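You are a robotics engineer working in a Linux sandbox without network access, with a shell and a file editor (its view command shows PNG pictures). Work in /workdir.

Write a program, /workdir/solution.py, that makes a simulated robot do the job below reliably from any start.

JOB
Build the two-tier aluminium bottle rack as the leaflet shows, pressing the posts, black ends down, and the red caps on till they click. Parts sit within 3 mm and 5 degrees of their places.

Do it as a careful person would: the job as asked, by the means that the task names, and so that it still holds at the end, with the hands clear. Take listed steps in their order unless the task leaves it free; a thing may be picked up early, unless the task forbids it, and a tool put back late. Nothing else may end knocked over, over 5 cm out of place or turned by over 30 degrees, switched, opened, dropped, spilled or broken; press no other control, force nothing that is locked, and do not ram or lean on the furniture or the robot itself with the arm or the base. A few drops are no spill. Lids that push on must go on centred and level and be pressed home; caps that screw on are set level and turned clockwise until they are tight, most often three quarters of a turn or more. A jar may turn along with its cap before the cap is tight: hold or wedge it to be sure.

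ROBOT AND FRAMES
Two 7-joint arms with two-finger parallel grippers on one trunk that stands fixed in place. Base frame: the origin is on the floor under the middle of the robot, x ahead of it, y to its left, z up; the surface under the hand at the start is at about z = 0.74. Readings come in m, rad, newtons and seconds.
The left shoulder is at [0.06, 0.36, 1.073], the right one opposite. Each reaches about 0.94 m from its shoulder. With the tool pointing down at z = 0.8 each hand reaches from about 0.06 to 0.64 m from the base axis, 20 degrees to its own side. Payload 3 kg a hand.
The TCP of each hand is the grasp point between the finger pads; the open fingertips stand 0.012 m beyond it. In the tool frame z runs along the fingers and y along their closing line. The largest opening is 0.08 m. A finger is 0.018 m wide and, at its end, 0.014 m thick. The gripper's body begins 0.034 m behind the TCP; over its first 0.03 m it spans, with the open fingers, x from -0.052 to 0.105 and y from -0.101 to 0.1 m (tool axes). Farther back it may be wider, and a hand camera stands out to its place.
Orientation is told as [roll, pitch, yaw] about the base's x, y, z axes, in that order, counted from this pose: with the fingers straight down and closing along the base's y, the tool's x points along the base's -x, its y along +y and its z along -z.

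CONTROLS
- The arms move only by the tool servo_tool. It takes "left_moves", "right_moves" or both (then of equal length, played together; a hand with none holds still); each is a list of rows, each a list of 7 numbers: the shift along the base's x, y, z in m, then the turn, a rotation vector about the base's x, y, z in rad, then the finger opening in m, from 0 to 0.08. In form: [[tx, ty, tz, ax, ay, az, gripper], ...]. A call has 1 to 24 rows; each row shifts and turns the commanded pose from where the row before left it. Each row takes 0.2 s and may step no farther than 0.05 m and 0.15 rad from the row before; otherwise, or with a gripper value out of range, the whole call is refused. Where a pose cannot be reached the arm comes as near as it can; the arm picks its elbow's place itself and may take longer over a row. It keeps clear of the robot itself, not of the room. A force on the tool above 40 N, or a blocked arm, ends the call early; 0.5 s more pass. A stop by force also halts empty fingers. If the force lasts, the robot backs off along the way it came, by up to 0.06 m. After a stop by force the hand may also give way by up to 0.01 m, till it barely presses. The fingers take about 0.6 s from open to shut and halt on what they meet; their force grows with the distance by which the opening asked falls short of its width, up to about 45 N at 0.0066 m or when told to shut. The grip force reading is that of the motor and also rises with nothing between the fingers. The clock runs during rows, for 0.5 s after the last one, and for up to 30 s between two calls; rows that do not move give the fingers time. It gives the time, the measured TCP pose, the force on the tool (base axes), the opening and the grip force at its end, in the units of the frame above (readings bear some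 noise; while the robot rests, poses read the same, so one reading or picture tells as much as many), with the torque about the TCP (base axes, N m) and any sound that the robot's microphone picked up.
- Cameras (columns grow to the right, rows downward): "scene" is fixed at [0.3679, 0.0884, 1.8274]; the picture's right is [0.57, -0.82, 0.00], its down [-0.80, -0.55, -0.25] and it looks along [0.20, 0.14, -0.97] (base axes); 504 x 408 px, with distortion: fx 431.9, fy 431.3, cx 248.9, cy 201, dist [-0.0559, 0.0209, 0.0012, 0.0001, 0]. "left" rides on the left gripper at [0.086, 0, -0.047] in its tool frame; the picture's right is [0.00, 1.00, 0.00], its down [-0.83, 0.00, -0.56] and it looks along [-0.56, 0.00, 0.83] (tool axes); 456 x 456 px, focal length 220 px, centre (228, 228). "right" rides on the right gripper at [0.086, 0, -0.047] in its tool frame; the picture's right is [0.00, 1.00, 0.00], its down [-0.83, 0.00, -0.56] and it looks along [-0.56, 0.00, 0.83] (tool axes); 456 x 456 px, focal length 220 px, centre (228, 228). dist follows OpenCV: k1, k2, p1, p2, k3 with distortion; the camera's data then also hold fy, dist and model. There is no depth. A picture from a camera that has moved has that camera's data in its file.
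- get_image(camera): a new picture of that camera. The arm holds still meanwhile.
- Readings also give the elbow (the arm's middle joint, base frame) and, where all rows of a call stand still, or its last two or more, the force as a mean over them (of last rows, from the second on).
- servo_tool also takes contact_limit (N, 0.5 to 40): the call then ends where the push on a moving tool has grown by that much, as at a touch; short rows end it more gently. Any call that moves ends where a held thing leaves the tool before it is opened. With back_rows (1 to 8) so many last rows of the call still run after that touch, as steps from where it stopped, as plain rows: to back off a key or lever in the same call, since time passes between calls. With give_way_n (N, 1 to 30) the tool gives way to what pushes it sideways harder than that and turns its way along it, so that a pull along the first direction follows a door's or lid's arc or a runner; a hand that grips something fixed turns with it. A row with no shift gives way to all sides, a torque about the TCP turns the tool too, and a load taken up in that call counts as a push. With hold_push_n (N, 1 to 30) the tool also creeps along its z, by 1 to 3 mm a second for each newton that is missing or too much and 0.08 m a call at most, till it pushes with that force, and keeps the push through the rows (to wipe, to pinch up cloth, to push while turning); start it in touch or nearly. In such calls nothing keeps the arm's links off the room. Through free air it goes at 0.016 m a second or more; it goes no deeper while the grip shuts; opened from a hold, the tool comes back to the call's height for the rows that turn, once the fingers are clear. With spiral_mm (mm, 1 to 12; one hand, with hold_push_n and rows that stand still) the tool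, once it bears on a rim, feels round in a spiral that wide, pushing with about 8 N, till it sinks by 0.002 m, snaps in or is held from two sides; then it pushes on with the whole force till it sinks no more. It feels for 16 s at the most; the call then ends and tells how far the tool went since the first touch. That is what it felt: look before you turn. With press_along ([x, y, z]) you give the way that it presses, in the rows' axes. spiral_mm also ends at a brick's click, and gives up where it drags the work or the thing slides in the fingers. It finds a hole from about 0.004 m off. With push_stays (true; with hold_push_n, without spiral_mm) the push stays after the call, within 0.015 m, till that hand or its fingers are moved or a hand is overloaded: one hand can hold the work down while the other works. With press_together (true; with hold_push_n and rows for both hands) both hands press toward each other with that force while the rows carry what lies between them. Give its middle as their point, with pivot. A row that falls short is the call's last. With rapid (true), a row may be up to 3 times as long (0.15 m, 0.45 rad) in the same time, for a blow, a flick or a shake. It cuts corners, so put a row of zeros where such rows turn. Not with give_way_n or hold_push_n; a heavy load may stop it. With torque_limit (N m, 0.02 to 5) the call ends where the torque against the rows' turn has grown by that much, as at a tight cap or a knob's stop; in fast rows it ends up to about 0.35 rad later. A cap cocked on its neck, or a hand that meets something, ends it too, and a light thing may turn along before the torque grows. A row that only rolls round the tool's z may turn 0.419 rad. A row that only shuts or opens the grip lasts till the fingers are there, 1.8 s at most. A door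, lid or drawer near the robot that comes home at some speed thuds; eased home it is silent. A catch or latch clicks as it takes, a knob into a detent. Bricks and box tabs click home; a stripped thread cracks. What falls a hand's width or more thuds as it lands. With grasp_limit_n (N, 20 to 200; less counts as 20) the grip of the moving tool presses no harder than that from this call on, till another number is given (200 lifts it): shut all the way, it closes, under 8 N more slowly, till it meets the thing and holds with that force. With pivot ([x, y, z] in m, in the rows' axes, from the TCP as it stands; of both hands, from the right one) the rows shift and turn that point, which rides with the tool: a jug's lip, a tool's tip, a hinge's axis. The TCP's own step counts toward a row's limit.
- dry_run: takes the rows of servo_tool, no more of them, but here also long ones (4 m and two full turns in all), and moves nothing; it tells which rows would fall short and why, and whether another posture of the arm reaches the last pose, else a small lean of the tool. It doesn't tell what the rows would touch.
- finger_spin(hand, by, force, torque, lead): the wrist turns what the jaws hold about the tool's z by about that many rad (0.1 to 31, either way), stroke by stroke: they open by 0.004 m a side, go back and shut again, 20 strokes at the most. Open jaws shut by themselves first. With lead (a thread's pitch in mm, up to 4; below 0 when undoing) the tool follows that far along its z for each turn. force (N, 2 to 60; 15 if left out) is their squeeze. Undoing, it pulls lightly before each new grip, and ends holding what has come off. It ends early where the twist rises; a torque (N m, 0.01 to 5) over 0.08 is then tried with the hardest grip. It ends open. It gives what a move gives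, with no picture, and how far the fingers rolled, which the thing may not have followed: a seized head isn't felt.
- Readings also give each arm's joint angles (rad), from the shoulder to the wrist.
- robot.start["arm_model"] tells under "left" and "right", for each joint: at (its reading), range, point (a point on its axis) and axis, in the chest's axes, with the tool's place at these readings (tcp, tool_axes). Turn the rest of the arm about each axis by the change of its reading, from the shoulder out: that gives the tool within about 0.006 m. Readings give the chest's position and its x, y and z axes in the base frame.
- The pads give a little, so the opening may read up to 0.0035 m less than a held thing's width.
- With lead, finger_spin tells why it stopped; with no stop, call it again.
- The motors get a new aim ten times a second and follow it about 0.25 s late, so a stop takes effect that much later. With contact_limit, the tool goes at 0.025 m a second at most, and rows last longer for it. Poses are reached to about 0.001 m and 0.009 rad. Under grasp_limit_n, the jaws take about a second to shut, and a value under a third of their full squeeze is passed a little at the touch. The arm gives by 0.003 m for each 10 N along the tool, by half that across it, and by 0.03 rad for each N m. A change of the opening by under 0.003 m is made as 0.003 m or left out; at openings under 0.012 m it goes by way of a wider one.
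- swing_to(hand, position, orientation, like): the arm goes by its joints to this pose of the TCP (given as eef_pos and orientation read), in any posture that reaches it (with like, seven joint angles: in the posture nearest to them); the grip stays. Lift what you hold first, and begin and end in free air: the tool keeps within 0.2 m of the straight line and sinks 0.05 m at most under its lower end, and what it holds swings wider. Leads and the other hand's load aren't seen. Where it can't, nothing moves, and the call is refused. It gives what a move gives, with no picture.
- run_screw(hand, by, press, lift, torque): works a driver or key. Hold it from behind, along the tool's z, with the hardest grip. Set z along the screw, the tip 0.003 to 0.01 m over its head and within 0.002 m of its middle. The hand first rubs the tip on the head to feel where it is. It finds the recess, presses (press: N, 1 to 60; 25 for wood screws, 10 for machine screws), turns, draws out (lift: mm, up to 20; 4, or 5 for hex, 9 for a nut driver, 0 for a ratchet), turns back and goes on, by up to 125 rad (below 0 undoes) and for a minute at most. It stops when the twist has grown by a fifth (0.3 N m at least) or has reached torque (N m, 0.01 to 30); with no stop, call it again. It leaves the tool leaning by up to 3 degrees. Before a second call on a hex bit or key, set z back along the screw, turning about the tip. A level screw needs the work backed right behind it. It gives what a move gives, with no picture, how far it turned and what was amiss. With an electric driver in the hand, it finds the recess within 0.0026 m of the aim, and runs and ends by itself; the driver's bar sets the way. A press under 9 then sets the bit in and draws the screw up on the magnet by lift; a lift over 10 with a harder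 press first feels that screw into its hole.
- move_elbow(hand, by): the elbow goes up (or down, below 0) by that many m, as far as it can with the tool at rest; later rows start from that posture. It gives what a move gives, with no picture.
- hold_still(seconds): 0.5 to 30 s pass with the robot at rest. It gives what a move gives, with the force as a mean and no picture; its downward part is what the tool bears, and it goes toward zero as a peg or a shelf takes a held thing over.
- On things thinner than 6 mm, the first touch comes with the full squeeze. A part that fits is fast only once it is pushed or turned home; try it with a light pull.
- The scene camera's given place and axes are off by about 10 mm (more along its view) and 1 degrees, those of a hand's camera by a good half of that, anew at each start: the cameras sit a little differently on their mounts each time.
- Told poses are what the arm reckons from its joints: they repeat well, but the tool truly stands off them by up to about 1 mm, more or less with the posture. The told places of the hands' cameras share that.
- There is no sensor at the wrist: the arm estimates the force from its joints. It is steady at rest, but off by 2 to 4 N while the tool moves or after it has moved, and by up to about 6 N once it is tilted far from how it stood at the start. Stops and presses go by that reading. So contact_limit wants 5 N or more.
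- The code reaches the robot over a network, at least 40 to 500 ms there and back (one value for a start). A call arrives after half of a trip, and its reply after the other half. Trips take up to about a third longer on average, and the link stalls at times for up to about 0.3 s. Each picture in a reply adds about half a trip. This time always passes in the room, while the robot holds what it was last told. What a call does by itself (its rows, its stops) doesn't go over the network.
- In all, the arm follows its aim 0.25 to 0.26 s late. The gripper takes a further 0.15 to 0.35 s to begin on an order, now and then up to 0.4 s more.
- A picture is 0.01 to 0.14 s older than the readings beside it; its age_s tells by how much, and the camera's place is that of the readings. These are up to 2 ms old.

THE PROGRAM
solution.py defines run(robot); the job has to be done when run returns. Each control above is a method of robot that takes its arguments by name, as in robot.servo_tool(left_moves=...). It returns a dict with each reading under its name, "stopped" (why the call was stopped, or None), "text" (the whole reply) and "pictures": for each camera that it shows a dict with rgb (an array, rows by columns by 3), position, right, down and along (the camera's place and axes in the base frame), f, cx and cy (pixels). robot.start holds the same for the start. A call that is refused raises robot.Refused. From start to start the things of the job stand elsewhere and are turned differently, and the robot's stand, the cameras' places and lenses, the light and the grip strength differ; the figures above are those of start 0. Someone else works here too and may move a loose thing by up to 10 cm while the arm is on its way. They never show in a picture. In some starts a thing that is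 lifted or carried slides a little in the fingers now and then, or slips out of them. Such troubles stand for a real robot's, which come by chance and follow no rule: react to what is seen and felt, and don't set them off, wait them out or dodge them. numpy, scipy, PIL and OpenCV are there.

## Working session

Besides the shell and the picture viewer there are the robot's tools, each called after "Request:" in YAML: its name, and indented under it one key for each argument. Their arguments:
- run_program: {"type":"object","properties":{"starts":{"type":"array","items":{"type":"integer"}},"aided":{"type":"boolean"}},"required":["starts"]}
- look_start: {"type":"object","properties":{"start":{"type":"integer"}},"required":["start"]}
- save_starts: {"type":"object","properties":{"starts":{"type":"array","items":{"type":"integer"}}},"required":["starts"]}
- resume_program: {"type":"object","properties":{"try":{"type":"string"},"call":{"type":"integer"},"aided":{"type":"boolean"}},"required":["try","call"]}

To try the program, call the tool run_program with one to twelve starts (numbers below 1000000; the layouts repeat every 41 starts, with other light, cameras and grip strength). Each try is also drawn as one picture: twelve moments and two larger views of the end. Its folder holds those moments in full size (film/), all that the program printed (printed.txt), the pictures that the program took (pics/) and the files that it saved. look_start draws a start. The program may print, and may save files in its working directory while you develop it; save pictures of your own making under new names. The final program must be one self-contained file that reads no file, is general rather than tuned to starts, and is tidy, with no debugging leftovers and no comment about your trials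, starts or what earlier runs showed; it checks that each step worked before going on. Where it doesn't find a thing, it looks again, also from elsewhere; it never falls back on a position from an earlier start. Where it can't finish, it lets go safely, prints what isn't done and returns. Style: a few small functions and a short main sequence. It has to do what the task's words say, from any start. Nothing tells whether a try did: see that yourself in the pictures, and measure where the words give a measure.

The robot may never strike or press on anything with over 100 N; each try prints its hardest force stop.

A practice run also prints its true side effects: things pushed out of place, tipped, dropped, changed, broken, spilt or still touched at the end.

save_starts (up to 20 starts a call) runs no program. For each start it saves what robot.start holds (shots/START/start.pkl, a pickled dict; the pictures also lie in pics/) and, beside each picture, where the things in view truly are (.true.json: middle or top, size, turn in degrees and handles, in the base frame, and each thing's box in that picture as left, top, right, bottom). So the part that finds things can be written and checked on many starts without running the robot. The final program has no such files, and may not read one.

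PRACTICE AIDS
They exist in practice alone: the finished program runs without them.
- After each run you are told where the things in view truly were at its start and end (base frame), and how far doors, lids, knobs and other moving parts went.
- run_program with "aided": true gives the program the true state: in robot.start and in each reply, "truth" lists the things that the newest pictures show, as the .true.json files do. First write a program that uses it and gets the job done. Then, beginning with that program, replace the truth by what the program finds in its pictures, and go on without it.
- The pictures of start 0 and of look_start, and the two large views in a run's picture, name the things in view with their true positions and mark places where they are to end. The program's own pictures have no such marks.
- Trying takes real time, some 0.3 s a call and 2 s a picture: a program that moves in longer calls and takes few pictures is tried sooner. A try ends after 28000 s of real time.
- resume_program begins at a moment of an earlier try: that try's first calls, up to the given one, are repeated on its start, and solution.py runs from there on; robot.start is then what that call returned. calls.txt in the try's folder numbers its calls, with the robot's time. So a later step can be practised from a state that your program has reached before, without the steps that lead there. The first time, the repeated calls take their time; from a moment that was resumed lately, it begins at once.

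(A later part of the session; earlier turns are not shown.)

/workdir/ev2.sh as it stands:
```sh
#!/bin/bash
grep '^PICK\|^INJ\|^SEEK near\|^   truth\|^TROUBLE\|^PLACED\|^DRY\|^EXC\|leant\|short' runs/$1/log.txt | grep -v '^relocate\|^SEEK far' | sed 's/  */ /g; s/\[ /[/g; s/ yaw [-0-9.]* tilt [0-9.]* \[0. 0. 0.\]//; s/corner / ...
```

Request:
run_program:
  starts: [1,2,3,4]
  aided: true

```text
start 1: the program ran to its end; ended at 1932 s after 920 calls; force stops 0; side effects: none; picture: runs/027_start1/film.png
truly, at the start (base frame, m): rack base frame middle [0.691, 0.21, 0.765], turned -170.0 degrees; rack shelf middle [0.56, 0.477, 0.768], turned 157.0 degrees; rack shelf middle [0.792, 0.492, 0.773], turned -89.0 degrees; corner joint middle [0.723, -0.021, 0.775], turned -93.0 degrees; corner joint middle [0.72, -0.083, 0.775], turned -93.0 degrees; corner joint middle [0.716, -0.145, 0.775], turned -93.0 degrees; corner joint middle [0.713, -0.207, 0.775], turned -93.0 degrees; long rail middle [0.619, -0.086, 0.754], turned -93.0 degrees; short rail middle [0.669, -0.029, 0.754], turned -93.0 degrees; long rail middle [0.572, -0.083, 0.754], turned -93.0 degrees; short rail middle [0.663, -0.148, 0.754], turned -93.0 degrees; back guard rail middle [0.765, -0.116, 0.763], turned -93.0 degrees; long post middle [0.823, -0.006, 0.794], turned -93.0 degrees; long post middle [0.82, -0.051, 0.794], turned -93.0 degrees; long post middle [0.818, -0.096, 0.794], turned -93.0 degrees; long post middle [0.816, -0.141, 0.794], turned -93.0 degrees
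truly, at the end (base frame, m): rack base frame middle [0.446, 0.084, 0.765], turned -90.0 degrees; rack shelf middle [0.447, 0.084, 0.779], turned 90.0 degrees; rack shelf middle [0.447, 0.083, 0.903], turned -90.0 degrees; corner joint middle [0.403, -0.019, 0.879], turned 0.0 degrees; corner joint middle [0.489, -0.019, 0.879], turned 90.0 degrees; long rail middle [0.396, 0.084, 0.878], turned -90.0 degrees; short rail middle [0.446, -0.026, 0.878], turned 180.0 degrees; back guard rail middle [0.496, 0.084, 0.938], turned 90.0 degrees; long post middle [0.395, 0.194, 0.818], turned -90.0 degrees; long post middle [0.396, -0.026, 0.818], turned -90.0 degrees; long post middle [0.496, -0.026, 0.818], turned -91.0 degrees; short post middle [0.496, -0.027, 0.915], turned -90.0 degrees; red end cap middle [0.396, 0.194, 0.903], turned -90.0 degrees; short post middle [0.496, 0.194, 0.915], turned 90.0 degrees; red end cap middle [0.396, -0.026, 0.903], turned -90.0 degrees; yellow t-shirt middle [0.643, -0.421, 0.772], its own corners (two of the hem, then the upper outer ends) [[0.564, -0.425, 0.741], [0.636, -0.417, 0.741], [0.692, -0.519, 0.741], [0.588, -0.344, 0.741]], the middle of its top edge [0.727, -0.444, 0.745], 20% lying open
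Trouble: the base frame is not where it was
Trouble: chucked
Trouble: the fingers missed the long post
Trouble: chucked
Trouble: the right hand did not get where it should
Trouble: the right hand did not get where it should
Trouble: the right hand did not get where it should
The rack is built.

start 2: the program ran to its end; ended at 1870 s after 866 calls; force stops 0; side effects: none; picture: runs/027_start2/film.png
truly, at the start (base frame, m): rack base frame middle [0.711, 0.254, 0.765], turned -106.0 degrees; rack shelf middle [0.631, 0.545, 0.773], turned -90.0 degrees; rack shelf middle [0.797, 0.567, 0.773], turned -98.0 degrees; corner joint middle [0.709, 0.02, 0.775], turned -90.0 degrees; corner joint middle [0.709, -0.042, 0.775], turned -90.0 degrees; corner joint middle [0.709, -0.104, 0.775], turned -90.0 degrees; corner joint middle [0.709, -0.166, 0.775], turned -90.0 degrees; long rail middle [0.609, -0.049, 0.754], turned -90.0 degrees; short rail middle [0.656, 0.01, 0.754], turned -90.0 degrees; long rail middle [0.562, -0.049, 0.754], turned -90.0 degrees; short rail middle [0.656, -0.11, 0.754], turned -90.0 degrees; back guard rail middle [0.756, -0.072, 0.763], turned -90.0 degrees; long post middle [0.808, 0.041, 0.794], turned -90.0 degrees; long post middle [0.808, -0.004, 0.794], turned -90.0 degrees; long post middle [0.808, -0.049, 0.794], turned -90.0 degrees; long post middle [0.808, -0.094, 0.794], turned -90.0 degrees
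truly, at the end (base frame, m): rack base frame middle [0.438, 0.13, 0.765], turned -90.0 degrees; rack shelf middle [0.439, 0.13, 0.779], turned -90.0 degrees; rack shelf middle [0.438, 0.131, 0.903], turned -90.0 degrees; corner joint middle [0.48, 0.233, 0.879], turned -180.0 degrees; corner joint middle [0.395, 0.234, 0.879], turned -89.0 degrees; long rail middle [0.388, 0.13, 0.878], turned -90.0 degrees; back guard rail middle [0.488, 0.13, 0.938], turned -90.0 degrees; long post middle [0.488, 0.02, 0.818], turned -90.0 degrees; long post middle [0.388, 0.24, 0.818], turned -90.0 degrees; long post middle [0.388, 0.02, 0.818], turned -89.0 degrees; short post middle [0.489, 0.021, 0.915], turned -90.0 degrees; short post middle [0.487, 0.24, 0.915], turned -90.0 degrees; red end cap middle [0.388, 0.241, 0.903], turned -179.0 degrees; yellow t-shirt middle [0.643, -0.37, 0.772], its own corners (two of the hem, then the upper outer ends) [[0.564, -0.375, 0.741], [0.636, -0.367, 0.741], [0.693, -0.469, 0.741], [0.588, -0.294, 0.741]], the middle of its top edge [0.727, -0.393, 0.745], 20% lying open; blue shelf tray middle [0.705, 0.545, 0.749], turned -90.0 degrees
Trouble: chucked
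Trouble: the fingers missed the long post
Trouble: chucked
Trouble: the right hand did not get where it should
The rack is built.

start 3: the program ran to its end; ended at 1196 s after 467 calls; force stops 0; side effects: none; picture: runs/027_start3/film.png
truly, at the start (base frame, m): rack base frame middle [0.651, 0.284, 0.765], turned -106.0 degrees; rack shelf middle [0.555, 0.602, 0.773], turned -106.0 degrees; rack shelf middle [0.731, 0.631, 0.773], turned -92.0 degrees; corner joint middle [0.67, 0.066, 0.775], turned -92.0 degrees; corner joint middle [0.668, 0.004, 0.775], turned -92.0 degrees; corner joint middle [0.666, -0.058, 0.775], turned -92.0 degrees; corner joint middle [0.664, -0.12, 0.775], turned -92.0 degrees; long rail middle [0.568, -0.001, 0.754], turned -92.0 degrees; short rail middle [0.616, 0.058, 0.754], turned -92.0 degrees; long rail middle [0.521, 0.001, 0.754], turned -92.0 degrees; short rail middle [0.613, -0.062, 0.754], turned -92.0 degrees; back guard rail middle [0.714, -0.027, 0.763], turned -92.0 degrees; long post middle [0.769, 0.084, 0.794], turned -92.0 degrees; long post middle [0.768, 0.039, 0.794], turned -92.0 degrees; long post middle [0.767, -0.006, 0.794], turned -92.0 degrees; long post middle [0.765, -0.051, 0.794], turned -92.0 degrees
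truly, at the end (base frame, m): rack base frame middle [0.394, 0.172, 0.765], turned -90.0 degrees; rack shelf middle [0.395, 0.171, 0.779], turned -90.0 degrees; rack shelf middle [0.731, 0.631, 0.773], turned -92.0 degrees; corner joint middle [0.67, 0.066, 0.775], turned -92.0 degrees; corner joint middle [0.668, 0.004, 0.775], turned -92.0 degrees; corner joint middle [0.666, -0.058, 0.775], turned -92.0 degrees; corner joint middle [0.67, -0.124, 0.773], turned -94.0 degrees; long rail middle [0.65, 0.312, 0.75], turned 0.0 degrees; short rail middle [0.616, 0.058, 0.754], turned -92.0 degrees; long rail middle [0.521, 0.001, 0.754], turned -92.0 degrees; short rail middle [0.615, -0.062, 0.754], turned -95.0 degrees; back guard rail middle [0.714, -0.027, 0.763], turned -92.0 degrees; long post middle [0.344, 0.062, 0.818], turned -90.0 degrees; long post middle [0.444, 0.282, 0.818], turned -90.0 degrees; long post middle [0.444, 0.062, 0.818], turned -90.0 degrees; long post middle [0.581, -0.062, 0.754], turned 123.0 degrees
Trouble: chucked
Trouble: no long post can be taken
Trouble: no long post can be taken
Trouble: no long post can be taken
Trouble: no long post can be taken
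Trouble: no long post can be taken
Trouble: no long post can be taken
Trouble: no long post can be taken
Not done (gave up after several tries); still to fit: long post, corner joint, corner joint, corner joint, corner joint, short rail, short rail, long rail, long rail, shelf, red cap, red cap, short post, short post, guard rail

start 4: the program ran to its end; ended at 2152 s after 1058 calls; force stops 0; side effects: none; picture: runs/027_start4/film.png
truly, at the start (base frame, m): rack base frame middle [0.685, 0.273, 0.765], turned 29.0 degrees; rack shelf middle [0.61, 0.557, 0.773], turned -100.0 degrees; rack shelf middle [0.779, 0.545, 0.773], turned -90.0 degrees; corner joint middle [0.723, 0.028, 0.775], turned -95.0 degrees; corner joint middle [0.717, -0.034, 0.775], turned -95.0 degrees; corner joint middle [0.712, -0.096, 0.775], turned -95.0 degrees; corner joint middle [0.707, -0.158, 0.775], turned -95.0 degrees; long rail middle [0.617, -0.033, 0.754], turned -95.0 degrees; short rail middle [0.669, 0.022, 0.754], turned -95.0 degrees; long rail middle [0.57, -0.029, 0.754], turned -95.0 degrees; short rail middle [0.659, -0.097, 0.754], turned -95.0 degrees; back guard rail middle [0.762, -0.068, 0.763], turned -95.0 degrees; long post middle [0.823, 0.039, 0.794], turned -95.0 degrees; long post middle [0.819, -0.005, 0.794], turned -95.0 degrees; long post middle [0.815, -0.05, 0.794], turned -95.0 degrees; long post middle [0.811, -0.095, 0.794], turned -95.0 degrees
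truly, at the end (base frame, m): rack base frame middle [0.443, 0.133, 0.765], turned -90.0 degrees; rack shelf middle [0.444, 0.133, 0.779], turned -90.0 degrees; rack shelf middle [0.443, 0.133, 0.903], turned -90.0 degrees; back guard rail middle [0.493, 0.133, 0.938], turned -90.0 degrees; long post middle [0.393, 0.023, 0.818], turned -90.0 degrees; short post middle [0.494, 0.243, 0.915], turned -91.0 degrees; red end cap middle [0.393, 0.023, 0.903], turned -91.0 degrees; short post middle [0.493, 0.023, 0.915], turned 90.0 degrees; red end cap middle [0.394, 0.244, 0.903], turned -90.0 degrees; yellow t-shirt middle [0.643, -0.37, 0.772], its own corners (two of the hem, then the upper outer ends) [[0.564, -0.375, 0.741], [0.636, -0.367, 0.741], [0.693, -0.469, 0.741], [0.588, -0.294, 0.741]], the middle of its top edge [0.727, -0.393, 0.745], 20% lying open; blue shelf tray middle [0.705, 0.545, 0.749], turned -90.0 degrees
Trouble: chucked
Trouble: chucked
Trouble: the fingers missed the long rail
Trouble: the fingers missed the long rail
Trouble: the fingers missed the long rail
Trouble: the fingers missed the long rail
Trouble: the fingers missed the long rail
Trouble: the fingers missed the long rail
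The rack is built.
```

```bash
cd /workdir && cat p3.txt | grep -v 'start2 \(5\|10\|15\|20\|25\|30\) ' | awk '{n[$1]++; if($NF>12){f[$1]++; s[$1]=s[$1]" "$2":"$3"("$NF")"}} END{for(k in n) print k,n[k],f[k],s[k]}'; for s in 1 2 3 4; do echo "== $s"; ./ev2.sh 027_start$s 140 | grep -v '^PLACED\|^ truth\|^DRY every\|^PICK.*\]  0.0[0-9]* 0.0[0-9]* goal.*8[0-9][0-9]\|^PICK.*\]  0.0[0-9]* 0.0[0-9]* goal.* 76[0-9]' | uniq | head -36; done
```

```text
L 45 6  017_start5:3(14) 024_start19:1(19) 024_start22:3(128) 025_start2:1(41) 025_start2:6(37) 025_start3:1(88)
== 1
PICK base frame right [-30. -50. 22.5]  0.1 0.1 goal [445.5 83.7 740. ] yaw 90.0 tilt 0.0
T: base frame is not where it was
SEEK near 6 0.72 0.73 [622.2 250.7 766.9] yaw -165.1 tilt 0.1 [0. 0. 1.]
PICK base frame right [30. 50. 22.5]  0.0 0.0 goal [445.5 83.7 740. ] yaw -90.0 tilt 0.0
PICK shelf left [0. 0. 20.]  0.11 0.0 goal [446.9 83.6 764. ] yaw 90.1 tilt 0.0
PICK long post right [0. 0. 87.5]  0.0 0.25 goal [713.2 -77.1 819.2] yaw 19.7 tilt 14.3
INJECTED DROP
TROUBLE chucked
SEEK near 6 0.48 0.58 [750.4 -148.5 781.1] yaw 86.8 tilt 71.6 [0.87 0.38 -0.32]
PICK long post right [12. 0. 20.] yaw -0.0 tilt 78.5 [0.1 0. 0. ] 0.05600000000000001 leans 0.61 0.2 goal [473.3 -181.3 749.9] yaw -30.0 til
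PICK long post right [12. 0. 20.] yaw -0.0 tilt 84.3 [0.1 0. 0. ] 0.044 leans 0.57 0.1 goal [480. -156.3 749.9] yaw -0.0 tilt 90.0
T: fingers missed the long post
SEEK near 6 0.5 0.62 [749.4 -149.4 780.7] yaw 47.7 tilt 68.3 [0.46 -0.81 -0.37]
PICK long post right [0. -12. 55.] yaw -90.0 tilt 72.8 [0.2 0. 0. ] 0.05600000000000001 leans 0.3 0.3 goal [480. -176.3 749.9] yaw 90.0 tilt
PICK long post right [0. -12. 20.] yaw -90.0 tilt 78.5 [0.35 0. 0. ]  0.29 0.2 goal [480. -176.3 749.9] yaw 90.0 tilt 90.0
PICK long post left [0. -9.9 88.8]  0.6 0.97 goal [430. -176.3 740. ] yaw 90.0 tilt 0.0
PICK long post right [0. 0. 90.5]  0.1 0.1 goal [498. 193.4 768.3] yaw -90.1 tilt 0.2
PICK long post right [0. 0. 90.5]  0.2 0.21 goal [396.9 -26.1 768.2] yaw -90.1 tilt 0.3
PICK long post right [0. 0. 90.5]  0.3 0.3 goal [397.8 193.6 768.7] yaw -90.2 tilt 0.3
PICK joint right [0. 0. 54.]  0.3 0.0 goal [495.8 193.6 848.8] yaw 180.0 tilt 0.2
PICK joint right [0. 0. 54.]  0.13 0.09 goal [495.6 -26.2 848.8] yaw 89.8 tilt 0.4
PICK joint right [0. 0. 54.]  0.12 0.1 goal [396.8 193.7 848.4] yaw -90.2 tilt 0.2
INJECTED DROP
TROUBLE chucked
SEEK near 6 0.69 0.73 [477.3 153.6 778.1] yaw -145.4 tilt 88.7 [1. 0. 0.02]
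PICK guard rail right [60. 0. 29.]  0.1 0.04 goal [548.4 134.5 787. ] yaw -15.0 tilt 8.0
PICK guard rail right [30. 0. 34.5]  0.32 0.06 goal [546.1 172. 787. ] yaw 15.0 tilt 8.0
T: right hand did not get where it should
SEEK near 6 0.78 0.78 [668.6 222.4 759.1] yaw -119.8 tilt 0.6 [0. -0.01 1. ]
PICK guard rail right [60. 0. 29.]  0.1 0.04 goal [546.1 172. 787. ] yaw 15.0 tilt 8.0
T: right hand did not get where it should
SEEK near 6 0.8 0.83 [471. -275. 759.1] yaw -30.2 tilt 1.7 [-0. 0.03 1. ]
PICK guard rail right [-60. 0. 41.]  0.1 0.04 goal [548.4 134.5 787. ] yaw 165.0 tilt 8.0
T: right hand did not get where it should
SEEK near 6 0.78 0.77 [689.4 221.6 758.7] yaw -150.0 tilt 1.1 [0. 0.02 1. ]
SEEK near 6 0.77 0.8 [598. 103.3 750.3] yaw -33.6 tilt 89.6 [0. -1. 0.01]
== 2
PICK base frame left [0. -50. 22.5]  0.0 0.0 goal [436. 129.5 740. ] yaw 90.0 tilt 0.0
PICK long post right [0. 0. 90.5]  0.4 0.15 goal [671.6 -137.3 819.3] yaw -7.2 tilt 14.3
INJECTED DROP
TROUBLE chucked
SEEK near 6 0.49 0.59 [706.5 -137.8 777.6] yaw 93.1 tilt 69.9 [0.16 0.93 0.34]
PICK long post right [0. 12. 82.] yaw 90.0 tilt 49.9 [0. 0. -0.1]  0.38 0.87 goal [410. -130.5 740. ] yaw -90.0 tilt 0.0
T: fingers missed the long post
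SEEK near 6 0.53 0.63 [706.4 -138.2 776.9] yaw 161.4 tilt 70.2 [0.93 -0.17 0.34]
PICK long post right [12. 0. 92.] yaw -180.0 tilt 55.6 [0. 0. -0.1]  0.3 0.97 goal [670. 269.5 740. ] yaw -90.0 tilt 0.0
PICK long post right [8.5 0. 82. ] yaw -0.0 tilt 55.6 [0. 0. -0.1] 0.05600000000000001 leans 0.31 0.97 goal [390. -110.5 740. ] yaw -0.0 til
PICK long post right [12. 0. 92.] yaw -180.0 tilt 55.6 [0. 0. -0.1]  0.24 0.97 goal [670. 269.5 740. ] yaw -90.0 tilt 0.0
PICK long post right [0. 0. 90.5]  0.3 0.3 goal [488.4 19.9 768.2] yaw -90.1 tilt 0.2
PICK long post right [0. 0. 90.5]  0.1 0.1 goal [389.2 240.6 767.6] yaw -89.9 tilt 0.2
PICK long post right [0. 0. 82.]  0.1 0.1 goal [388. 21.2 768.6] yaw -90.1 tilt 0.1
PICK joint right [0. 0. 54.]  0.26 0.0 goal [388.1 241.1 849.3] yaw -89.9 tilt 0.2
INJECTED DROP
TROUBLE chucked
SEEK near 6 0.76 0.68 [423.4 103.7 779.7] yaw 24.0 tilt 1.3 [0.01 0.02 1. ]
PICK guard rail right [88. 0. 29.]  0.1 0.24 goal [506.4 103.7 787.9] yaw -0.0 tilt 8.0
T: right hand did not get where it should
SEEK near 6 0.77 0.76 [446.9 -229.6 758.9] yaw -30.8 tilt 0.7 [-0. 0.01 1. ]
SEEK near 6 0.83 0.59 [573.9 125.7 751.5] yaw -19.2 tilt 0.4 [0. -0. -1.]
PICK red cap left [-4.8 0. 4. ]  0.6 0.55 goal [664.9 278.3 757.4] yaw -59.9 tilt 65.7
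SEEK near 6 0.86 0.65 [667. 275.9 749.4] yaw 107.3 tilt 89.8 [0.01 1. 0. ]
PICK red cap left [0. 9.9 17.8]  0.6 0.55 goal [687.8 273.5 743.7] yaw 30.1 tilt 24.2
SEEK near 6 0.66 0.54 [747. 253.7 750.7] yaw 31.9 tilt 1.4 [0.02 0. 1. ]
PICK red cap left [0. 0. 16.5]  0.11 0.11 goal [388.6 240.9 892.8] yaw 90.4 tilt 0.4
PICK guard rail right [-30. 0. 29.]  0.01 0.0 goal [488.8 132. 919.9] yaw 90.5 tilt 0.1
== 3
PICK base frame left [0. -50. 22.5]  0.0 0.0 goal [393.2 171.5 740. ] yaw 90.0 tilt 0.0
PICK long post right [0. 0. 87.5]  0.0 0.25 goal [595.1 -24.9 819.8] yaw -125.5 tilt 14.4
INJECTED DROP
TROUBLE chucked
SEEK near 6 0.72 0.77 [579.3 -63.5 754.8] yaw -85.7 tilt 89.9 [-0.01 1. 0. ]
SEEK near 6 0.72 0.8 [562.5 -0.4 754.6] yaw -93.5 tilt 0.6 [0. 0.01 1. ]
PICK long rail left [-25. 0. 22.] yaw -0.0 tilt 11.5 [-0.1 0. 0. ]  0.23 0.2 goal [650. 311.5 740. ] yaw -0.0 tilt 0.0
TROUBLE no long post can be taken
SEEK near 6 0.76 0.79 [579.9 -63.9 754.7] yaw 85.8 tilt 89.8 [1. 0.01 0. ]
TROUBLE no long post can be taken
SEEK near 6 0.75 0.76 [579.9 -63.8 754.4] yaw -47.2 tilt 89.9 [-0. 1. 0.]
TROUBLE no long post can be taken
SEEK near 6 0.76 0.79 [579.9 -63.7 754.5] yaw 85.8 tilt 89.9 [1. 0.01 0. ]
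TROUBLE no long post can be taken
SEEK near 6 0.77 0.79 [579.9 -64. 754.6] yaw 85.8 tilt 89.9 [1. 0.01 0. ]
TROUBLE no long post can be taken
SEEK near 6 0.75 0.77 [579.8 -63.9 754.7] yaw 85.7 tilt 89.9 [1. 0.01 0. ]
TROUBLE no long post can be taken
SEEK near 6 0.74 0.77 [579.9 -63.9 754.6] yaw -73.1 tilt 89.8 [-0.01 1. 0. ]
TROUBLE no long post can be taken
== 4
PICK base frame left [0. -50. 22.5]  0.0 0.0 goal [443.1 132.3 740. ] yaw -90.0 tilt 0.0
PICK long post right [0. 0. 82.]  0.1 0.15 goal [698.1 -91.6 818.6] yaw -65.3 tilt 14.4
INJECTED DROP
TROUBLE chucked
SEEK near 6 0.58 0.84 [680.3 -53.6 773.3] yaw -54.9 tilt 70.0 [0.47 -0.81 -0.34]
PICK long post right [0. -8.5 55. ] yaw -90.0 tilt 90.0 [0.35 0. 0. ]  0.39 0.0 goal [460. -127.7 749.9] yaw 90.0 tilt 90.0
PICK long post left [0. -9.9 88.8]  0.6 0.97 goal [690. 252.3 740. ] yaw 30.0 tilt 0.0
PICK long post right [0. 0. 90.5]  0.2 0.21 goal [494.6 242.8 769.5] yaw -89.5 tilt 0.3
PICK long post right [0. 0. 90.5]  0.3 0.31 goal [395.2 24. 767.5] yaw -90.0 tilt 0.4
PICK long post left [0. 0. 87.5]  0.2 0.19 goal [395.9 244.5 768.7] yaw 89.5 tilt 0.4
PICK joint right [0. 0. 54.]  0.2 0.09 goal [493.2 24. 848.2] yaw 89.6 tilt 0.5
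PICK joint right [0. 0. 54.]  0.28 0.01 goal [395.4 244. 847.2] yaw -90.5 tilt 0.4
INJECTED DROP
TROUBLE chucked
SEEK near 6 0.74 0.77 [459.7 52.3 777.5] yaw 108.2 tilt 89.2 [0.02 1. 0.01]
T: fingers missed the long rail
SEEK near 6 0.9 0.9 [571.8 -27.6 753.1] yaw -72.8 tilt 89.8 [-0. 1. -0.]
T: fingers missed the long rail
SEEK near 6 0.9 0.92 [571.7 -27.8 753.4] yaw -90.6 tilt 89.7 [-0. 1. -0.01]
T: fingers missed the long rail
SEEK near 6 0.88 0.9 [571.6 -27.7 753.4] yaw -95.5 tilt 89.5 [0. 1. -0.01]
T: fingers missed the long rail
SEEK near 6 0.9 0.91 [571.7 -27.7 753.4] yaw -88.0 tilt 89.6 [-0. 1. -0.01]
PICK long rail right [-25. 0. 22.]  0.1 0.1 goal [495.3 133.7 868.3] yaw 89.5 tilt 0.7
T: fingers missed the long rail
SEEK near 6 0.91 0.88 [571.8 -27.8 753.4] yaw -79.1 tilt 89.8 [-0. 1. -0.]
PICK long rail left [-25. 0. 22.]  0.1 0.1 goal [495.3 133.7 868.3] yaw 89.5 tilt 0.7
T: fingers missed the long rail
SEEK near 6 0.91 0.91 [571.7 -27.7 753.3] yaw -87.0 tilt 89.7 [-0. 1. -0.]
PICK long rail right [-55. 0. 22.] yaw -0.0 tilt 11.5 [-0.1 0. 0. ]  0.22 0.2 goal [495.3 133.7 868.3] yaw 89.5 tilt 0.7
PICK guard rail right [30. 0. 29.]  0.1 0.04 goal [459.7 -25.7 786.6] yaw -90.0 tilt 8.0
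SEEK near 6 0.77 0.77 [438.1 -86.7 749.8] yaw 136.1 tilt 89.9 [1. 0.01 -0. ]
PICK short post right [5.5 0. 32. ]  0.01 0.0 goal [418.8 -107.1 749.9] yaw -120.0 tilt 90.0
PICK short post right [5.5 0. 32. ]  0.0 0.0 goal [418.8 -68.2 749.9] yaw 120.0 tilt 90.0
PICK short post right [5.5 0. 32. ]  0.0 0.0 goal [441.3 -68.2 749.9] yaw 60.0 tilt 90.0
PICK short post left [8.5 0. 32. ]  0.0 0.0 goal [667.5 272.3 749.9] yaw 180.0 tilt 90.0
```

```bash
cd /workdir && ls && wc -l src/* && cat build.sh exp.sh lg.sh ev2.sh && ls runs | tail -20
```

```text
__pycache__
arms.pkl
build.sh
cases.py
chk.py
dev.py
dims.py
e1.py
e2.py
e3.py
e4.py
e5.py
e6.py
e7.py
ed.py
ev.sh
ev2.sh
exp.sh
lg.sh
lib0.py
m.jpg
mc.py
p1.txt
p2.txt
p3.txt
pics
plan_all.py
runs
shots
show.py
solution.py
src
src_v1
src_v2
src_v3
src_v4
src_v5
start0
t1.py
t10.py
t11.py
t12.py
t13.py
t14.py
t15.py
t16.py
t17.py
t18.py
t19.py
t2.py
t20.py
t21.py
t22.py
t23.py
t24.py
t25.py
t26.py
t27.py
t28.py
t29.py
t3.py
t30.py
t31.py
t32.py
t33.py
t34.py
t4.py
t5.py
t6.py
t7.py
t8.py
t9.py
tab.py
tab2.py
v
   85 src/a_geom.py
  152 src/b_shapes.py
  175 src/c_view.py
  113 src/d_fit.py
  146 src/e_hand.py
  129 src/f_bench.py
   73 src/g_survey.py
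  130 src/h_plan.py
  177 src/i_work.py
  208 src/j_seek.py
  207 src/k_build.py
   74 src/z_spy.py
 1669 total
#!/bin/bash
# ./build.sh [final]
cd /workdir
if [ "$1" = final ]; then cat src/[a-y]_*.py | grep -v '#dev$' > solution.py; else cat src/[a-z]_*.py > solution.py; fi
python3 -m py_compile solution.py && wc -l solution.py
#!/bin/bash
# ./exp.sh file : dev build whose run() is taken from file
cd /workdir; cat src/[a-z]_*.py $1 > solution.py; python3 -m py_compile solution.py
#!/bin/bash
# brief log: ./lg.sh run [from-pattern]
sed -n "/${2:-^PICK}/,\$p" /workdir/runs/$1/log.txt | grep -v '^  look\|^   tier' | awk '!/^  move/ || /\{|stopped|heard|short/' | sed 's/contact_limit/cl/; s/ gap / g/; s/  */ /g; s/\[ /[/g; s/^ move //' | cut -c1-${3:-230}
#!/bin/bash
grep '^PICK\|^INJ\|^SEEK near\|^   truth\|^TROUBLE\|^PLACED\|^DRY\|^EXC\|leant\|short' runs/$1/log.txt | grep -v '^relocate\|^SEEK far' | sed 's/  */ /g; s/\[ /[/g; s/ yaw [-0-9.]* tilt [0-9.]* \[0. 0. 0.\]//; s/corner //; s/TROUBLE the/T:/; s/0\.0[23][0-9]* leans//' | cut -c1-${2:-170}
023_start32
023_start34
024_start19
024_start22
024_start36
024_start38
024_start39
025_start1
025_start2
025_start3
026_start47
026_start48
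026_start50
026_start52
026_start54
026_start55
027_start1
027_start2
027_start3
027_start4
```

```bash
cd /workdir && cat src/a_geom.py src/b_shapes.py src/c_view.py
```

```text
import contextlib
import copy
import itertools
from collections import namedtuple
from functools import cache, cached_property

import cv2
import numpy as np
from scipy.optimize import least_squares
from scipy.spatial import KDTree
from scipy.spatial.transform import Rotation

MM = 0.001
X, Y, Z = np.eye(3)
UP = Z
FINGERS_DOWN = np.diag([-1.0, 1.0, -1.0])
TABLE = 0.74


class Trouble(Exception):
    """A step went wrong."""


# ---------------------------------------------------------------- poses (4 x 4 matrices)

def pose(at=(0, 0, 0), yaw=0.0, axes=None):
    result = np.eye(4)
    result[:3, :3] = Rotation.from_rotvec(UP * yaw).as_matrix() if axes is None else axes
    result[:3, 3] = at
    return result


def tool_pose(at, yaw=0.0, pitch=0.0, roll=0.0):
    return pose(at, axes=Rotation.from_euler("xyz", [roll, pitch, yaw]).as_matrix() @ FINGERS_DOWN)


def unit(vector):
    return vector / np.linalg.norm(vector, axis=-1, keepdims=True)


def inverse(frame):
    return np.linalg.inv(frame)


def apply(frame, points):
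    return np.asarray(points) @ frame[:3, :3].T + frame[:3, 3]


def raised(frame, height):
    return pose(UP * height) @ frame


def turned(vector):
    return pose(axes=Rotation.from_rotvec(vector).as_matrix())


def nudged(frame, step):
    """The frame shifted by step[:3] and turned about its own origin by step[3:] (base axes)."""
    return pose(frame[:3, 3] + step[:3], axes=Rotation.from_rotvec(step[3:]).as_matrix() @ frame[:3, :3])


def difference(to, start):
    """The step for which nudged(start, step) is to."""
    turn = Rotation.from_matrix(to[:3, :3] @ start[:3, :3].T).as_rotvec()
    return np.concatenate([to[:3, 3] - start[:3, 3], turn])


def gaps(one, other):
    """Distance and angle between two poses."""
    step = difference(one, other)
    return np.linalg.norm(step[:3]), np.linalg.norm(step[3:])


def lean_of(frame):
    """The angle between the frame's z and the upright, whichever way it points."""
    return np.arccos(np.minimum(1.0, np.abs(frame[..., 2, 2])))


def yaw_of(frame):
    return np.arctan2(-frame[..., 0, 1], frame[..., 1, 1])


def wrapped(angle, period=2 * np.pi):
    return (angle + period / 2) % period - period / 2


# ---------------------------------------------------------------- the kit (sizes in mm, origins at the foot)

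METAL, BLACK, RED = range(3)


def box_corners(boxes):
    return np.array([corner for low, high in boxes for corner in itertools.product(*zip(low, high))])


class Shape:
    """A part as coloured boxes, points along its edges, and points on its plain faces."""

    def __init__(self, pieces):
        self.boxes, self.colours, self.points, self.directions, self.plain = (np.concatenate(p) for p in zip(*pieces))
        self.middle = (self.points.min(0) + self.points.max(0)) / 2
        self.half = self.points.max(0) - self.middle

    def placed(self, frame):
        """This shape as a piece of a larger one; the frame turns by quarter turns only."""
        return (np.sort(apply(frame, self.boxes), axis=1), self.colours, apply(frame, self.points),
                self.directions @ frame[:3, :3].T, apply(frame, self.plain))

    @cached_property
    def skin(self):
        """Points along the edges and all over the top of wide plates."""
        plates = [itertools.product(np.arange(low[0], high[0], 8 * MM), np.arange(low[1], high[1], 8 * MM), high[2:])
                  for low, high in self.boxes if min((high - low)[:2]) > 0.03]
        return np.array([*self.points, *itertools.chain(*plates)])

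    @cached_property
    def paint(self):
        """Points well inside the shape, as many for each of its colours, and their colours."""
        random, points = np.random.default_rng(0), []
        for colour in np.unique(self.colours):
            low, high = self.boxes[self.colours == colour].transpose(1, 0, 2)
            inset, volume = np.minimum(0.45 * (high - low), 5 * MM), (high - low).prod(1)
            which = random.choice(len(low), 14, p=volume / volume.sum())
            points.append(random.uniform((low + inset)[which], (high - inset)[which]))
        return np.concatenate(points), np.repeat(np.unique(self.colours), 14)


def piece(lines=(), boxes=(), plain=(), colour=METAL):
    points, directions = [np.zeros((0, 3))], [np.zeros((0, 3))]
    for start, end in np.array(lines, float) * MM:
        length = np.linalg.norm(end - start)
        count = max(2, int(length / (3.5 * MM if length > 0.05 else 2 * MM)))
        points.append(np.linspace(start, end, count + 2)[1:-1])
        directions.append(np.tile((end - start) / length, (count, 1)))
    boxes = (np.reshape(boxes, (-1, 2, 3)) + [[0.15], [-0.15]]) * MM
    return (boxes, np.full(len(boxes), colour), np.concatenate(points), np.concatenate(directions),
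            np.reshape(plain, (-1, 3)) * MM)


def square(x, y, z, half_x, half_y):
    return [(x + i * half_x, y + j * half_y, z) for i, j in ((-1, -1), (1, -1), (1, 1), (-1, 1))]


def outline(corners):
    return list(zip(corners, corners[1:] + corners[:1]))


def block(x, y, half_x, half_y, foot, head, colour=METAL, taper=(0, 0)):
    """An upright box from foot to head, whose head end may be chamfered by taper in x and y."""
    shoulder = head - np.sign(head - foot) * 2.8 if any(taper) else head
    levels = [square(x, y, foot, half_x, half_y), square(x, y, shoulder, half_x, half_y)]
    if any(taper):
        levels.append(square(x, y, head, half_x - taper[0], half_y - taper[1]))
    lines = [line for level in levels for line in outline(level)]
    lines += [line for lower, upper in zip(levels, levels[1:]) for line in zip(lower, upper)]
    boxes = [np.sort([(*level[0][:2], foot), level[2]], axis=0) for level in levels[1:]]
    return piece(lines, boxes, colour=colour)


def spigot(x, y, foot, head):
    return block(x, y, 7.5, 7.5, foot, head, BLACK, (2.2, 2.2))


def post(length):
    foot, collar, head = (square(0, 0, z, 9.9, 9.9) for z in (0, 7.5, length))
    return Shape([piece(outline(foot) + outline(collar), [(foot[0], (9.9, 9.9, 7.8))], colour=BLACK),
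                  piece(outline(head) + outline(square(0, 0, length, 7.6, 7.6)) + list(zip(foot, head)),
                        [(collar[0], head[2])])])


def rail(length):
    """A channel that is open below."""
    profile = [(-10, 0), (-10, 19.7), (10, 19.7), (10, 0), (8, 0), (8, 17.7), (-8, 17.7), (-8, 0)]
    near, far = ([(x, y, z) for y, z in profile] for x in (-length / 2, length / 2))
    plates = [((-length / 2, y, z), (length / 2, y + width, 19.7)) for y, z, width in ((-10, 0, 2), (8, 0, 2), (-10, 17.7, 20))]
    return Shape([piece(outline(near) + outline(far) + [(near[i], far[i]) for i in (0, 1, 2, 3, 5, 6)], plates)])


def cap():
    foot, shoulder, top = square(0, 0, 0.4, 9.7, 9.7), square(0, 0, 21.5, 9.7, 9.7), square(0, 0, 22, 9.2, 9.2)
    lines = outline(foot) + outline(top) + list(zip(foot, shoulder)) + outline(square(0, 0, 0.4, 7.6, 7.6))
    return Shape([piece(lines, [(foot[0], (9.7, 9.7, 21.3))], colour=RED)])


CORNERS = [(-110, -50), (110, -50), (110, 50), (-110, 50)]
BASE = Shape([block(x, y, 10, 10, 4, 24, BLACK) for x, y in CORNERS] + [spigot(x, y, 24, 50) for x, y in CORNERS]
             + [block(0, y, 100, 9.8, 4, 23.8) for y in (-50, 50)] + [block(x, 0, 9.8, 40, 4, 23.8) for x in (-110, 110)]
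             + [piece(plain=[(x, 0, 10) for x in range(-70, 71, 20)])])
LABEL = Shape([block(0, -60, 30, 0.2, 8, 18, RED)])
SHELF = Shape([piece(outline(square(0, 0, 3, 122, 62)), [((-122, -62, 0), (122, 62, 3))],
                     [(side * x, y, 3) for side in (-1, 1) for x in (45, 65, 85) for y in range(-45, 46, 15)]),
               block(0, 0, 2.9, 39.8, 3, 29.8)] + [piece(outline(square(x, y, 3, 8.3, 8.3))) for x, y in CORNERS])
JOINT = Shape([spigot(0, 0, 20, 0), block(0, 0, 9.8, 9.8, 20, 40, BLACK), spigot(0, 0, 40, 62),
               block(17, 0, 7, 7.6, 22, 38, BLACK, (0, 2.2)), block(0, 17, 7.6, 7, 22, 38, BLACK, (2.2, 0))])
GUARD = Shape([block(0, 0, 100, 9.9, 18, 37.8)] + [block(x, 0, 9.9, 9.9, 18, 38, BLACK) for x in (-110, 110)]
              + [spigot(x, 0, 18, 0) for x in (-110, 110)])
CAP, LONG_POST, SHORT_POST, LONG_RAIL, SHORT_RAIL = cap(), post(100), post(45), rail(199), rail(79)
RAILS = LONG_RAIL, SHORT_RAIL

TRAY_PLACES = ([(LONG_POST, -112.5 + 45 * i, 52) for i in range(4)] + [(SHORT_POST, x, 52) for x in (67.5, 112.5)]
               + [(JOINT, -99 + 62 * i, -54) for i in range(4)] + [(CAP, 109, y) for y in (-117, -177)]
               + [(SHORT_RAIL, x, -100) for x in (-82, 38)] + [(LONG_RAIL, -22, y) for y in (-147, -194)]
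               + [(GUARD, 0, 0)])
SOCKETS = [(x, y) for shape, x, y in TRAY_PLACES if shape is JOINT] + [(-110, 0), (110, 0)]
FULL_TRAY = Shape([shape.placed(pose((x * MM, y * MM, 0))) for shape, x, y in TRAY_PLACES])
TRAY = Shape([piece(outline(square(0, -72.5, 8, 134 - inset, 148.5 - inset))) for inset in (0, 4)]
             + [piece(outline(square(x, y, z, half, half))) for x, y in SOCKETS for z, half in ((8, 8), (8, 11), (0, 11))])

QUARTERS, HALVES = np.arange(4) * np.pi / 2, np.arange(2) * np.pi


def grips(places, ways, width=20):
    return [(np.array(at) * MM, way, width * MM) for at in places for way in ways]


# grips: place, closing line and width, the best first; turns: those that leave the part the same; entry: its way in
Kind = namedtuple("Kind", "name grips turns entry clicks")
KINDS = {
    BASE: Kind("base frame", grips([(x, y, 17) for x in (0, -30, 30) for y in (-50, 50)], [Y]), HALVES, 0, False),
    SHELF: Kind("shelf", grips([(0, y, 20) for y in (0, -15, 15, -30, 30)], [X], 6), HALVES, 26 * MM, False),
    LONG_POST: Kind("long post", grips([(0, 0, z) for z in (82, 55, 92, 20)], [X, Y]), QUARTERS, 22 * MM, True),
    SHORT_POST: Kind("short post", grips([(0, 0, 32), (0, 0, 13)], [X, Y]) + grips([(0, 0, 22.5)], [Z], 45),
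                     QUARTERS, 18 * MM, True),
    CAP: Kind("red cap", grips([(0, 0, 11)], [X, Y]) + grips([(0, 0, 11)], [Z], 22), QUARTERS, 18 * MM, True),
    JOINT: Kind("corner joint", grips([(0, 0, 54), (0, 0, 57)], [X, Y], 15) + grips([(7, 0, 30)], [X], 34)
                + grips([(0, 7, 30)], [Y], 34) + grips([(0, 0, 31)], [Z], 62), [0.0], 20 * MM, False),
    SHORT_RAIL: Kind("short rail", grips([(x, 0, 10) for x in (0, -20, 20, -32, 32)], [Y, Z]), HALVES, 20 * MM, False),
    LONG_RAIL: Kind("long rail", grips([(x, 0, 10) for x in (-25, 25, -55, 55, -90, 90)], [Y, Z]), HALVES, 20 * MM, False),
    GUARD: Kind("guard rail", grips([(x, 0, 29) for x in (-30, 30, -60, 60, -88, 88, -111, 111)], [Y, Z])
                + grips([(x, 0, 19) for x in (-110, 110)], [Z], 38), HALVES, 18 * MM, False),
}


def alike(shape, frame):
    """The poses in which the part looks the same as in this one."""
    return [frame @ pose(yaw=turn) for turn in KINDS[shape].turns]


# ---------------------------------------------------------------- pictures

TONES = np.array([[1 / 3, 0.25, 0.2], [1 / 3, 0.0, -0.4], [1 / 3, -0.25, 0.2]], np.float32)
ANGLES = 12


def finger_boxes(gap):
    """What the fingers and the gripper's body fill, in the tool frame."""
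    spans = [(10, 0, 15, -10, 11), (10, 0, 18, -15, -10), (11, 2, 22, -22, -15), (12, 6, 28, -45, -22)]
    boxes = [np.array([[-34, -102, -100], [34, 102, -33]]) * MM]
    for side, (width, inner, outer, back, front) in itertools.product((-1, 1), spans):
        near, far = sorted(side * (gap / 2 + reach * MM) for reach in (inner, outer))
        boxes.append([[-width * MM, near, back * MM], [width * MM, far, front * MM]])
    return np.array(boxes)


def blocked(points, eye, boxes):
    """Which points lie behind one of the boxes as seen from the eye (all in the boxes' frame)."""
    rays = eye - points
    rays[np.abs(rays) < 1e-9] = 1e-9
    hidden = np.zeros(len(points), bool)
    for low, high in boxes:
        first, second = (low - points) / rays, (high - points) / rays
        enter, leave = np.minimum(first, second).max(1), np.maximum(first, second).min(1)
        hidden |= (enter < leave) & (leave > 0) & (enter < 1)
    return hidden


class View:
    """A picture of a hand camera, with the pose and opening of that hand."""

    def __init__(self, picture, tool, gap, mount):
        axes = np.array([picture["right"], picture["down"], picture["along"]], float).T
        self.told = pose(picture["position"], axes=Rotation.from_matrix(axes).as_matrix())
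        self.camera = self.told @ mount
        self.focal = picture["f"]
        self.centre = np.array([picture["cx"], picture["cy"]]) - 0.5
        self.rgb = np.asarray(picture["rgb"], np.float32)
        self.tones = self.rgb @ TONES
        self.smooth = cv2.GaussianBlur(self.tones, (0, 0), 0.6)
        self.size = np.array(self.rgb.shape[1::-1])
        self.tool, self.gap = tool, gap
        grey = self.smooth[..., 0]
        self.grain = max(0.35, 1.5 * float(np.median(np.abs(grey[:, 2:] - grey[:, :-2]))) / 2)
        self.maps, self.colours = {}, None

    def project(self, points):
        """Pixels and depths of points given in the base frame."""
        local = (points - self.camera[:3, 3]) @ self.camera[:3, :3]
        depth = np.maximum(local[..., 2], 1e-3)
        return local[..., :2] / depth[..., None] * self.focal + self.centre, depth

    def inside(self, pixels):
        return ((pixels > 4) & (pixels < self.size - 5)).all(-1)

    def shows(self, points, others):
        """Which points are in the picture and hidden neither by the fingers nor by the (shape, pose) pairs."""
        pixels, depth = self.project(points)
        seen = self.inside(pixels) & (depth > 0.02)
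        for boxes, frame in [(finger_boxes(self.gap), self.tool)] + [(s.boxes, f) for s, f in others]:
            back = inverse(frame)
            seen[seen] = ~blocked(apply(back, points[seen]), apply(back, self.camera[:3, 3]), boxes)
        return seen

    def sample(self, image, pixels):
        flat = pixels.reshape(len(pixels), -1, 2).astype(np.float32)
        values = cv2.remap(image, flat, None, cv2.INTER_LINEAR, borderMode=cv2.BORDER_REPLICATE)
        return values.reshape(pixels.shape[:-1] + image.shape[2:])

    def normals(self, points, directions):
        """Pixels of edge points, and the edges' unit normals in the picture."""
        pixels, _ = self.project(points)
        along = self.project(points + directions * 1e-4)[0] - pixels
        along /= np.linalg.norm(along, axis=-1, keepdims=True) + 1e-12
        return pixels, np.stack([-along[..., 1], along[..., 0]], -1)

    def slopes(self, pixels, normals, steps):
        """How fast the colour changes along each normal, at all steps but the first and the last."""
        line = pixels[:, None] + steps[:, None] * normals[:, None]
        along = normals[:, None, ::-1] * (1, -1)
        profile = sum(self.sample(self.smooth, line + shift * along) for shift in (-2, -1, 0, 1, 2)) / 5
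        return np.linalg.norm(profile[:, 2:] - profile[:, :-2], axis=2)

    def nearest_edges(self, pixels, normals, spread):
        """For each pixel, the offset along its normal to the likeliest edge, and that edge's clearness."""
        steps = np.arange(-np.ceil(2.5 * spread) - 1.5, np.ceil(2.5 * spread) + 1.6, 0.5)
        slope = self.slopes(pixels, normals, steps)
        before, here, after = slope[:, :-2], slope[:, 1:-1], slope[:, 2:]
        clear = here ** 2 / (here ** 2 + (4 * self.grain) ** 2) * ((here >= before) & (here > after))
        merit = clear * here ** 0.25 * np.exp(-0.5 * (steps[2:-2] / spread) ** 2)
        best = np.arange(len(pixels)), merit.argmax(1)
        bend = np.minimum(before[best] - 2 * here[best] + after[best], -1e-6)
        return steps[2:-2][best[1]] + 0.25 * np.clip((before[best] - after[best]) / bend, -1, 1), clear[best]

    def edge_maps(self, blur):
        """For each direction, how near each pixel lies to a clear edge across it (0 to 1)."""
        if 0 not in self.maps:
            u, v = np.meshgrid(np.arange(-6, 7), np.arange(-6, 7))
            slopes, crests = [], []
            for angle in np.arange(ANGLES) * np.pi / ANGLES:
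                across, along = u * np.cos(angle) + v * np.sin(angle), v * np.cos(angle) - u * np.sin(angle)
                kernel = across * np.exp(-0.5 * (across / 0.9) ** 2 - 0.5 * (along / 2.6) ** 2)
                slope = np.linalg.norm(cv2.filter2D(self.tones, -1, kernel / (kernel * across).sum()), axis=2)
                beside = [cv2.warpAffine(slope, np.float32([[1, 0, s * np.cos(angle)], [0, 1, s * np.sin(angle)]]),
                                         tuple(self.size)) for s in (-1, 1)]
                slopes.append(slope)
                crests.append(slope >= np.maximum(*beside))
            slopes = np.array(slopes)
            floor = max(4 * np.median(slopes), 0.8)
            clear = slopes ** 4 / (slopes ** 4 + floor ** 4) * (slopes > 0.7 * slopes.max(0))
            self.maps[0] = (clear * np.array(crests)).astype(np.float32)
        if blur not in self.maps:
            maps = np.array([np.minimum(cv2.GaussianBlur(m, (0, 0), blur) * blur * 2.5, 1) for m in self.maps[0]])
            maps = np.concatenate([maps, maps.max(0, keepdims=True)])
            maps[:, [0, -1], :] = maps[:, :, [0, -1]] = 0.25
            self.maps[blur] = maps
        return self.maps[blur]

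    def fill(self, image, boxes, frame, rim):
        """Marks the pixels that the boxes cover, and a rim of pixels round them."""
        for box in boxes:
            pixels, depths = self.project(apply(frame, box_corners([box])))
            if depths.min() > 0.005:
                hull = cv2.convexHull(np.rint(pixels).astype(np.int32))
                cv2.fillConvexPoly(image, hull, 1)
                cv2.polylines(image, [hull], True, 1, 2 * rim + 1)
        return image

    def without(self, things):
        """A copy for a search: with maps of the colours, and blind to the fingers and to these known things."""
        view, blank = copy.copy(self), np.zeros(self.size[::-1], np.uint8)
        fingers = self.fill(blank.copy(), finger_boxes(self.gap)[1:], self.tool, 1)
        edges, known = fingers.copy(), [fingers.copy() for _ in (METAL, BLACK, RED)]
        for shape, frame in things:
            points = apply(frame, shape.points)
            pixels, depths = self.project(points[self.shows(points, things)])
            for pixel, depth in zip(np.rint(pixels).astype(int).tolist(), depths):
                cv2.circle(edges, pixel, int(np.clip(0.0022 * self.focal / depth, 2, 4)), 1, -1)
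            for colour in (BLACK, RED):
                self.fill(known[colour], shape.boxes[shape.colours == colour], frame, 2)
        self.edge_maps(2)
        view.maps = {0: np.where(edges, np.float32(0.03), self.maps[0])}
        rgb = cv2.GaussianBlur(self.rgb, (0, 0), 1.5) / np.percentile(self.rgb, 80, axis=(0, 1)).astype(np.float32)
        red, green, blue = np.log(rgb + 0.03).transpose(2, 0, 1)
        grey, dark = 1 / (1 + ((red - blue) / 0.33) ** 6), 1 / (1 + (rgb.mean(2) / 0.42) ** 6)
        spots = [cv2.morphologyEx(image, cv2.MORPH_TOPHAT, np.ones((91, 91)))
                 for image in (grey * dark, np.clip((red - green - 0.3) / 0.3, 0, 1))]
        view.colours = np.where(known, np.float32(0.2), [grey * (1 - dark), *spots])
        view.colours[:, [0, -1], :] = view.colours[:, :, [0, -1]] = 0.2
        return view

    def locate(self, points, local):
        """For many poses in the camera's frame, the points' bearings, and the rows and columns where they show."""
        x, y, z = (local[:, :, :3] @ points.T.astype(np.float32) + local[:, :, 3:]).transpose(1, 0, 2)
        x, y = x / np.maximum(z, 1e-3), y / np.maximum(z, 1e-3)
        column = np.clip(x * self.focal + self.centre[0] + 0.5, 0, self.size[0] - 1).astype(int)
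        row = np.clip(y * self.focal + self.centre[1] + 0.5, 0, self.size[1] - 1).astype(int)
        return x, y, row, column

    def match(self, shape, chosen, poses, blur):
        """For many poses at once, how well edge points lie on edges, plain faces on none, and colours agree."""
        maps = self.edge_maps(blur)
        local = (inverse(self.camera) @ poses)[:, :3].astype(np.float32)
        x, y, row, column = self.locate(shape.points[chosen], local)
        dx, dy, dz = (local[:, :, :3] @ shape.directions[chosen].T.astype(np.float32)).transpose(1, 0, 2)
        angle = np.rint(np.arctan2(x * dz - dx, dy - y * dz) * (ANGLES / np.pi)).astype(int) % ANGLES
        score = maps[angle, row, column].mean(1)
        if len(shape.plain):
            score -= 0.4 * maps[-1][self.locate(shape.plain, local)[2:]].mean(1)
        if self.colours is not None:
            points, colours = shape.paint
            score += 0.5 * (self.colours[(colours, *self.locate(points, local)[2:])].mean(1) - 1)
        return score
```

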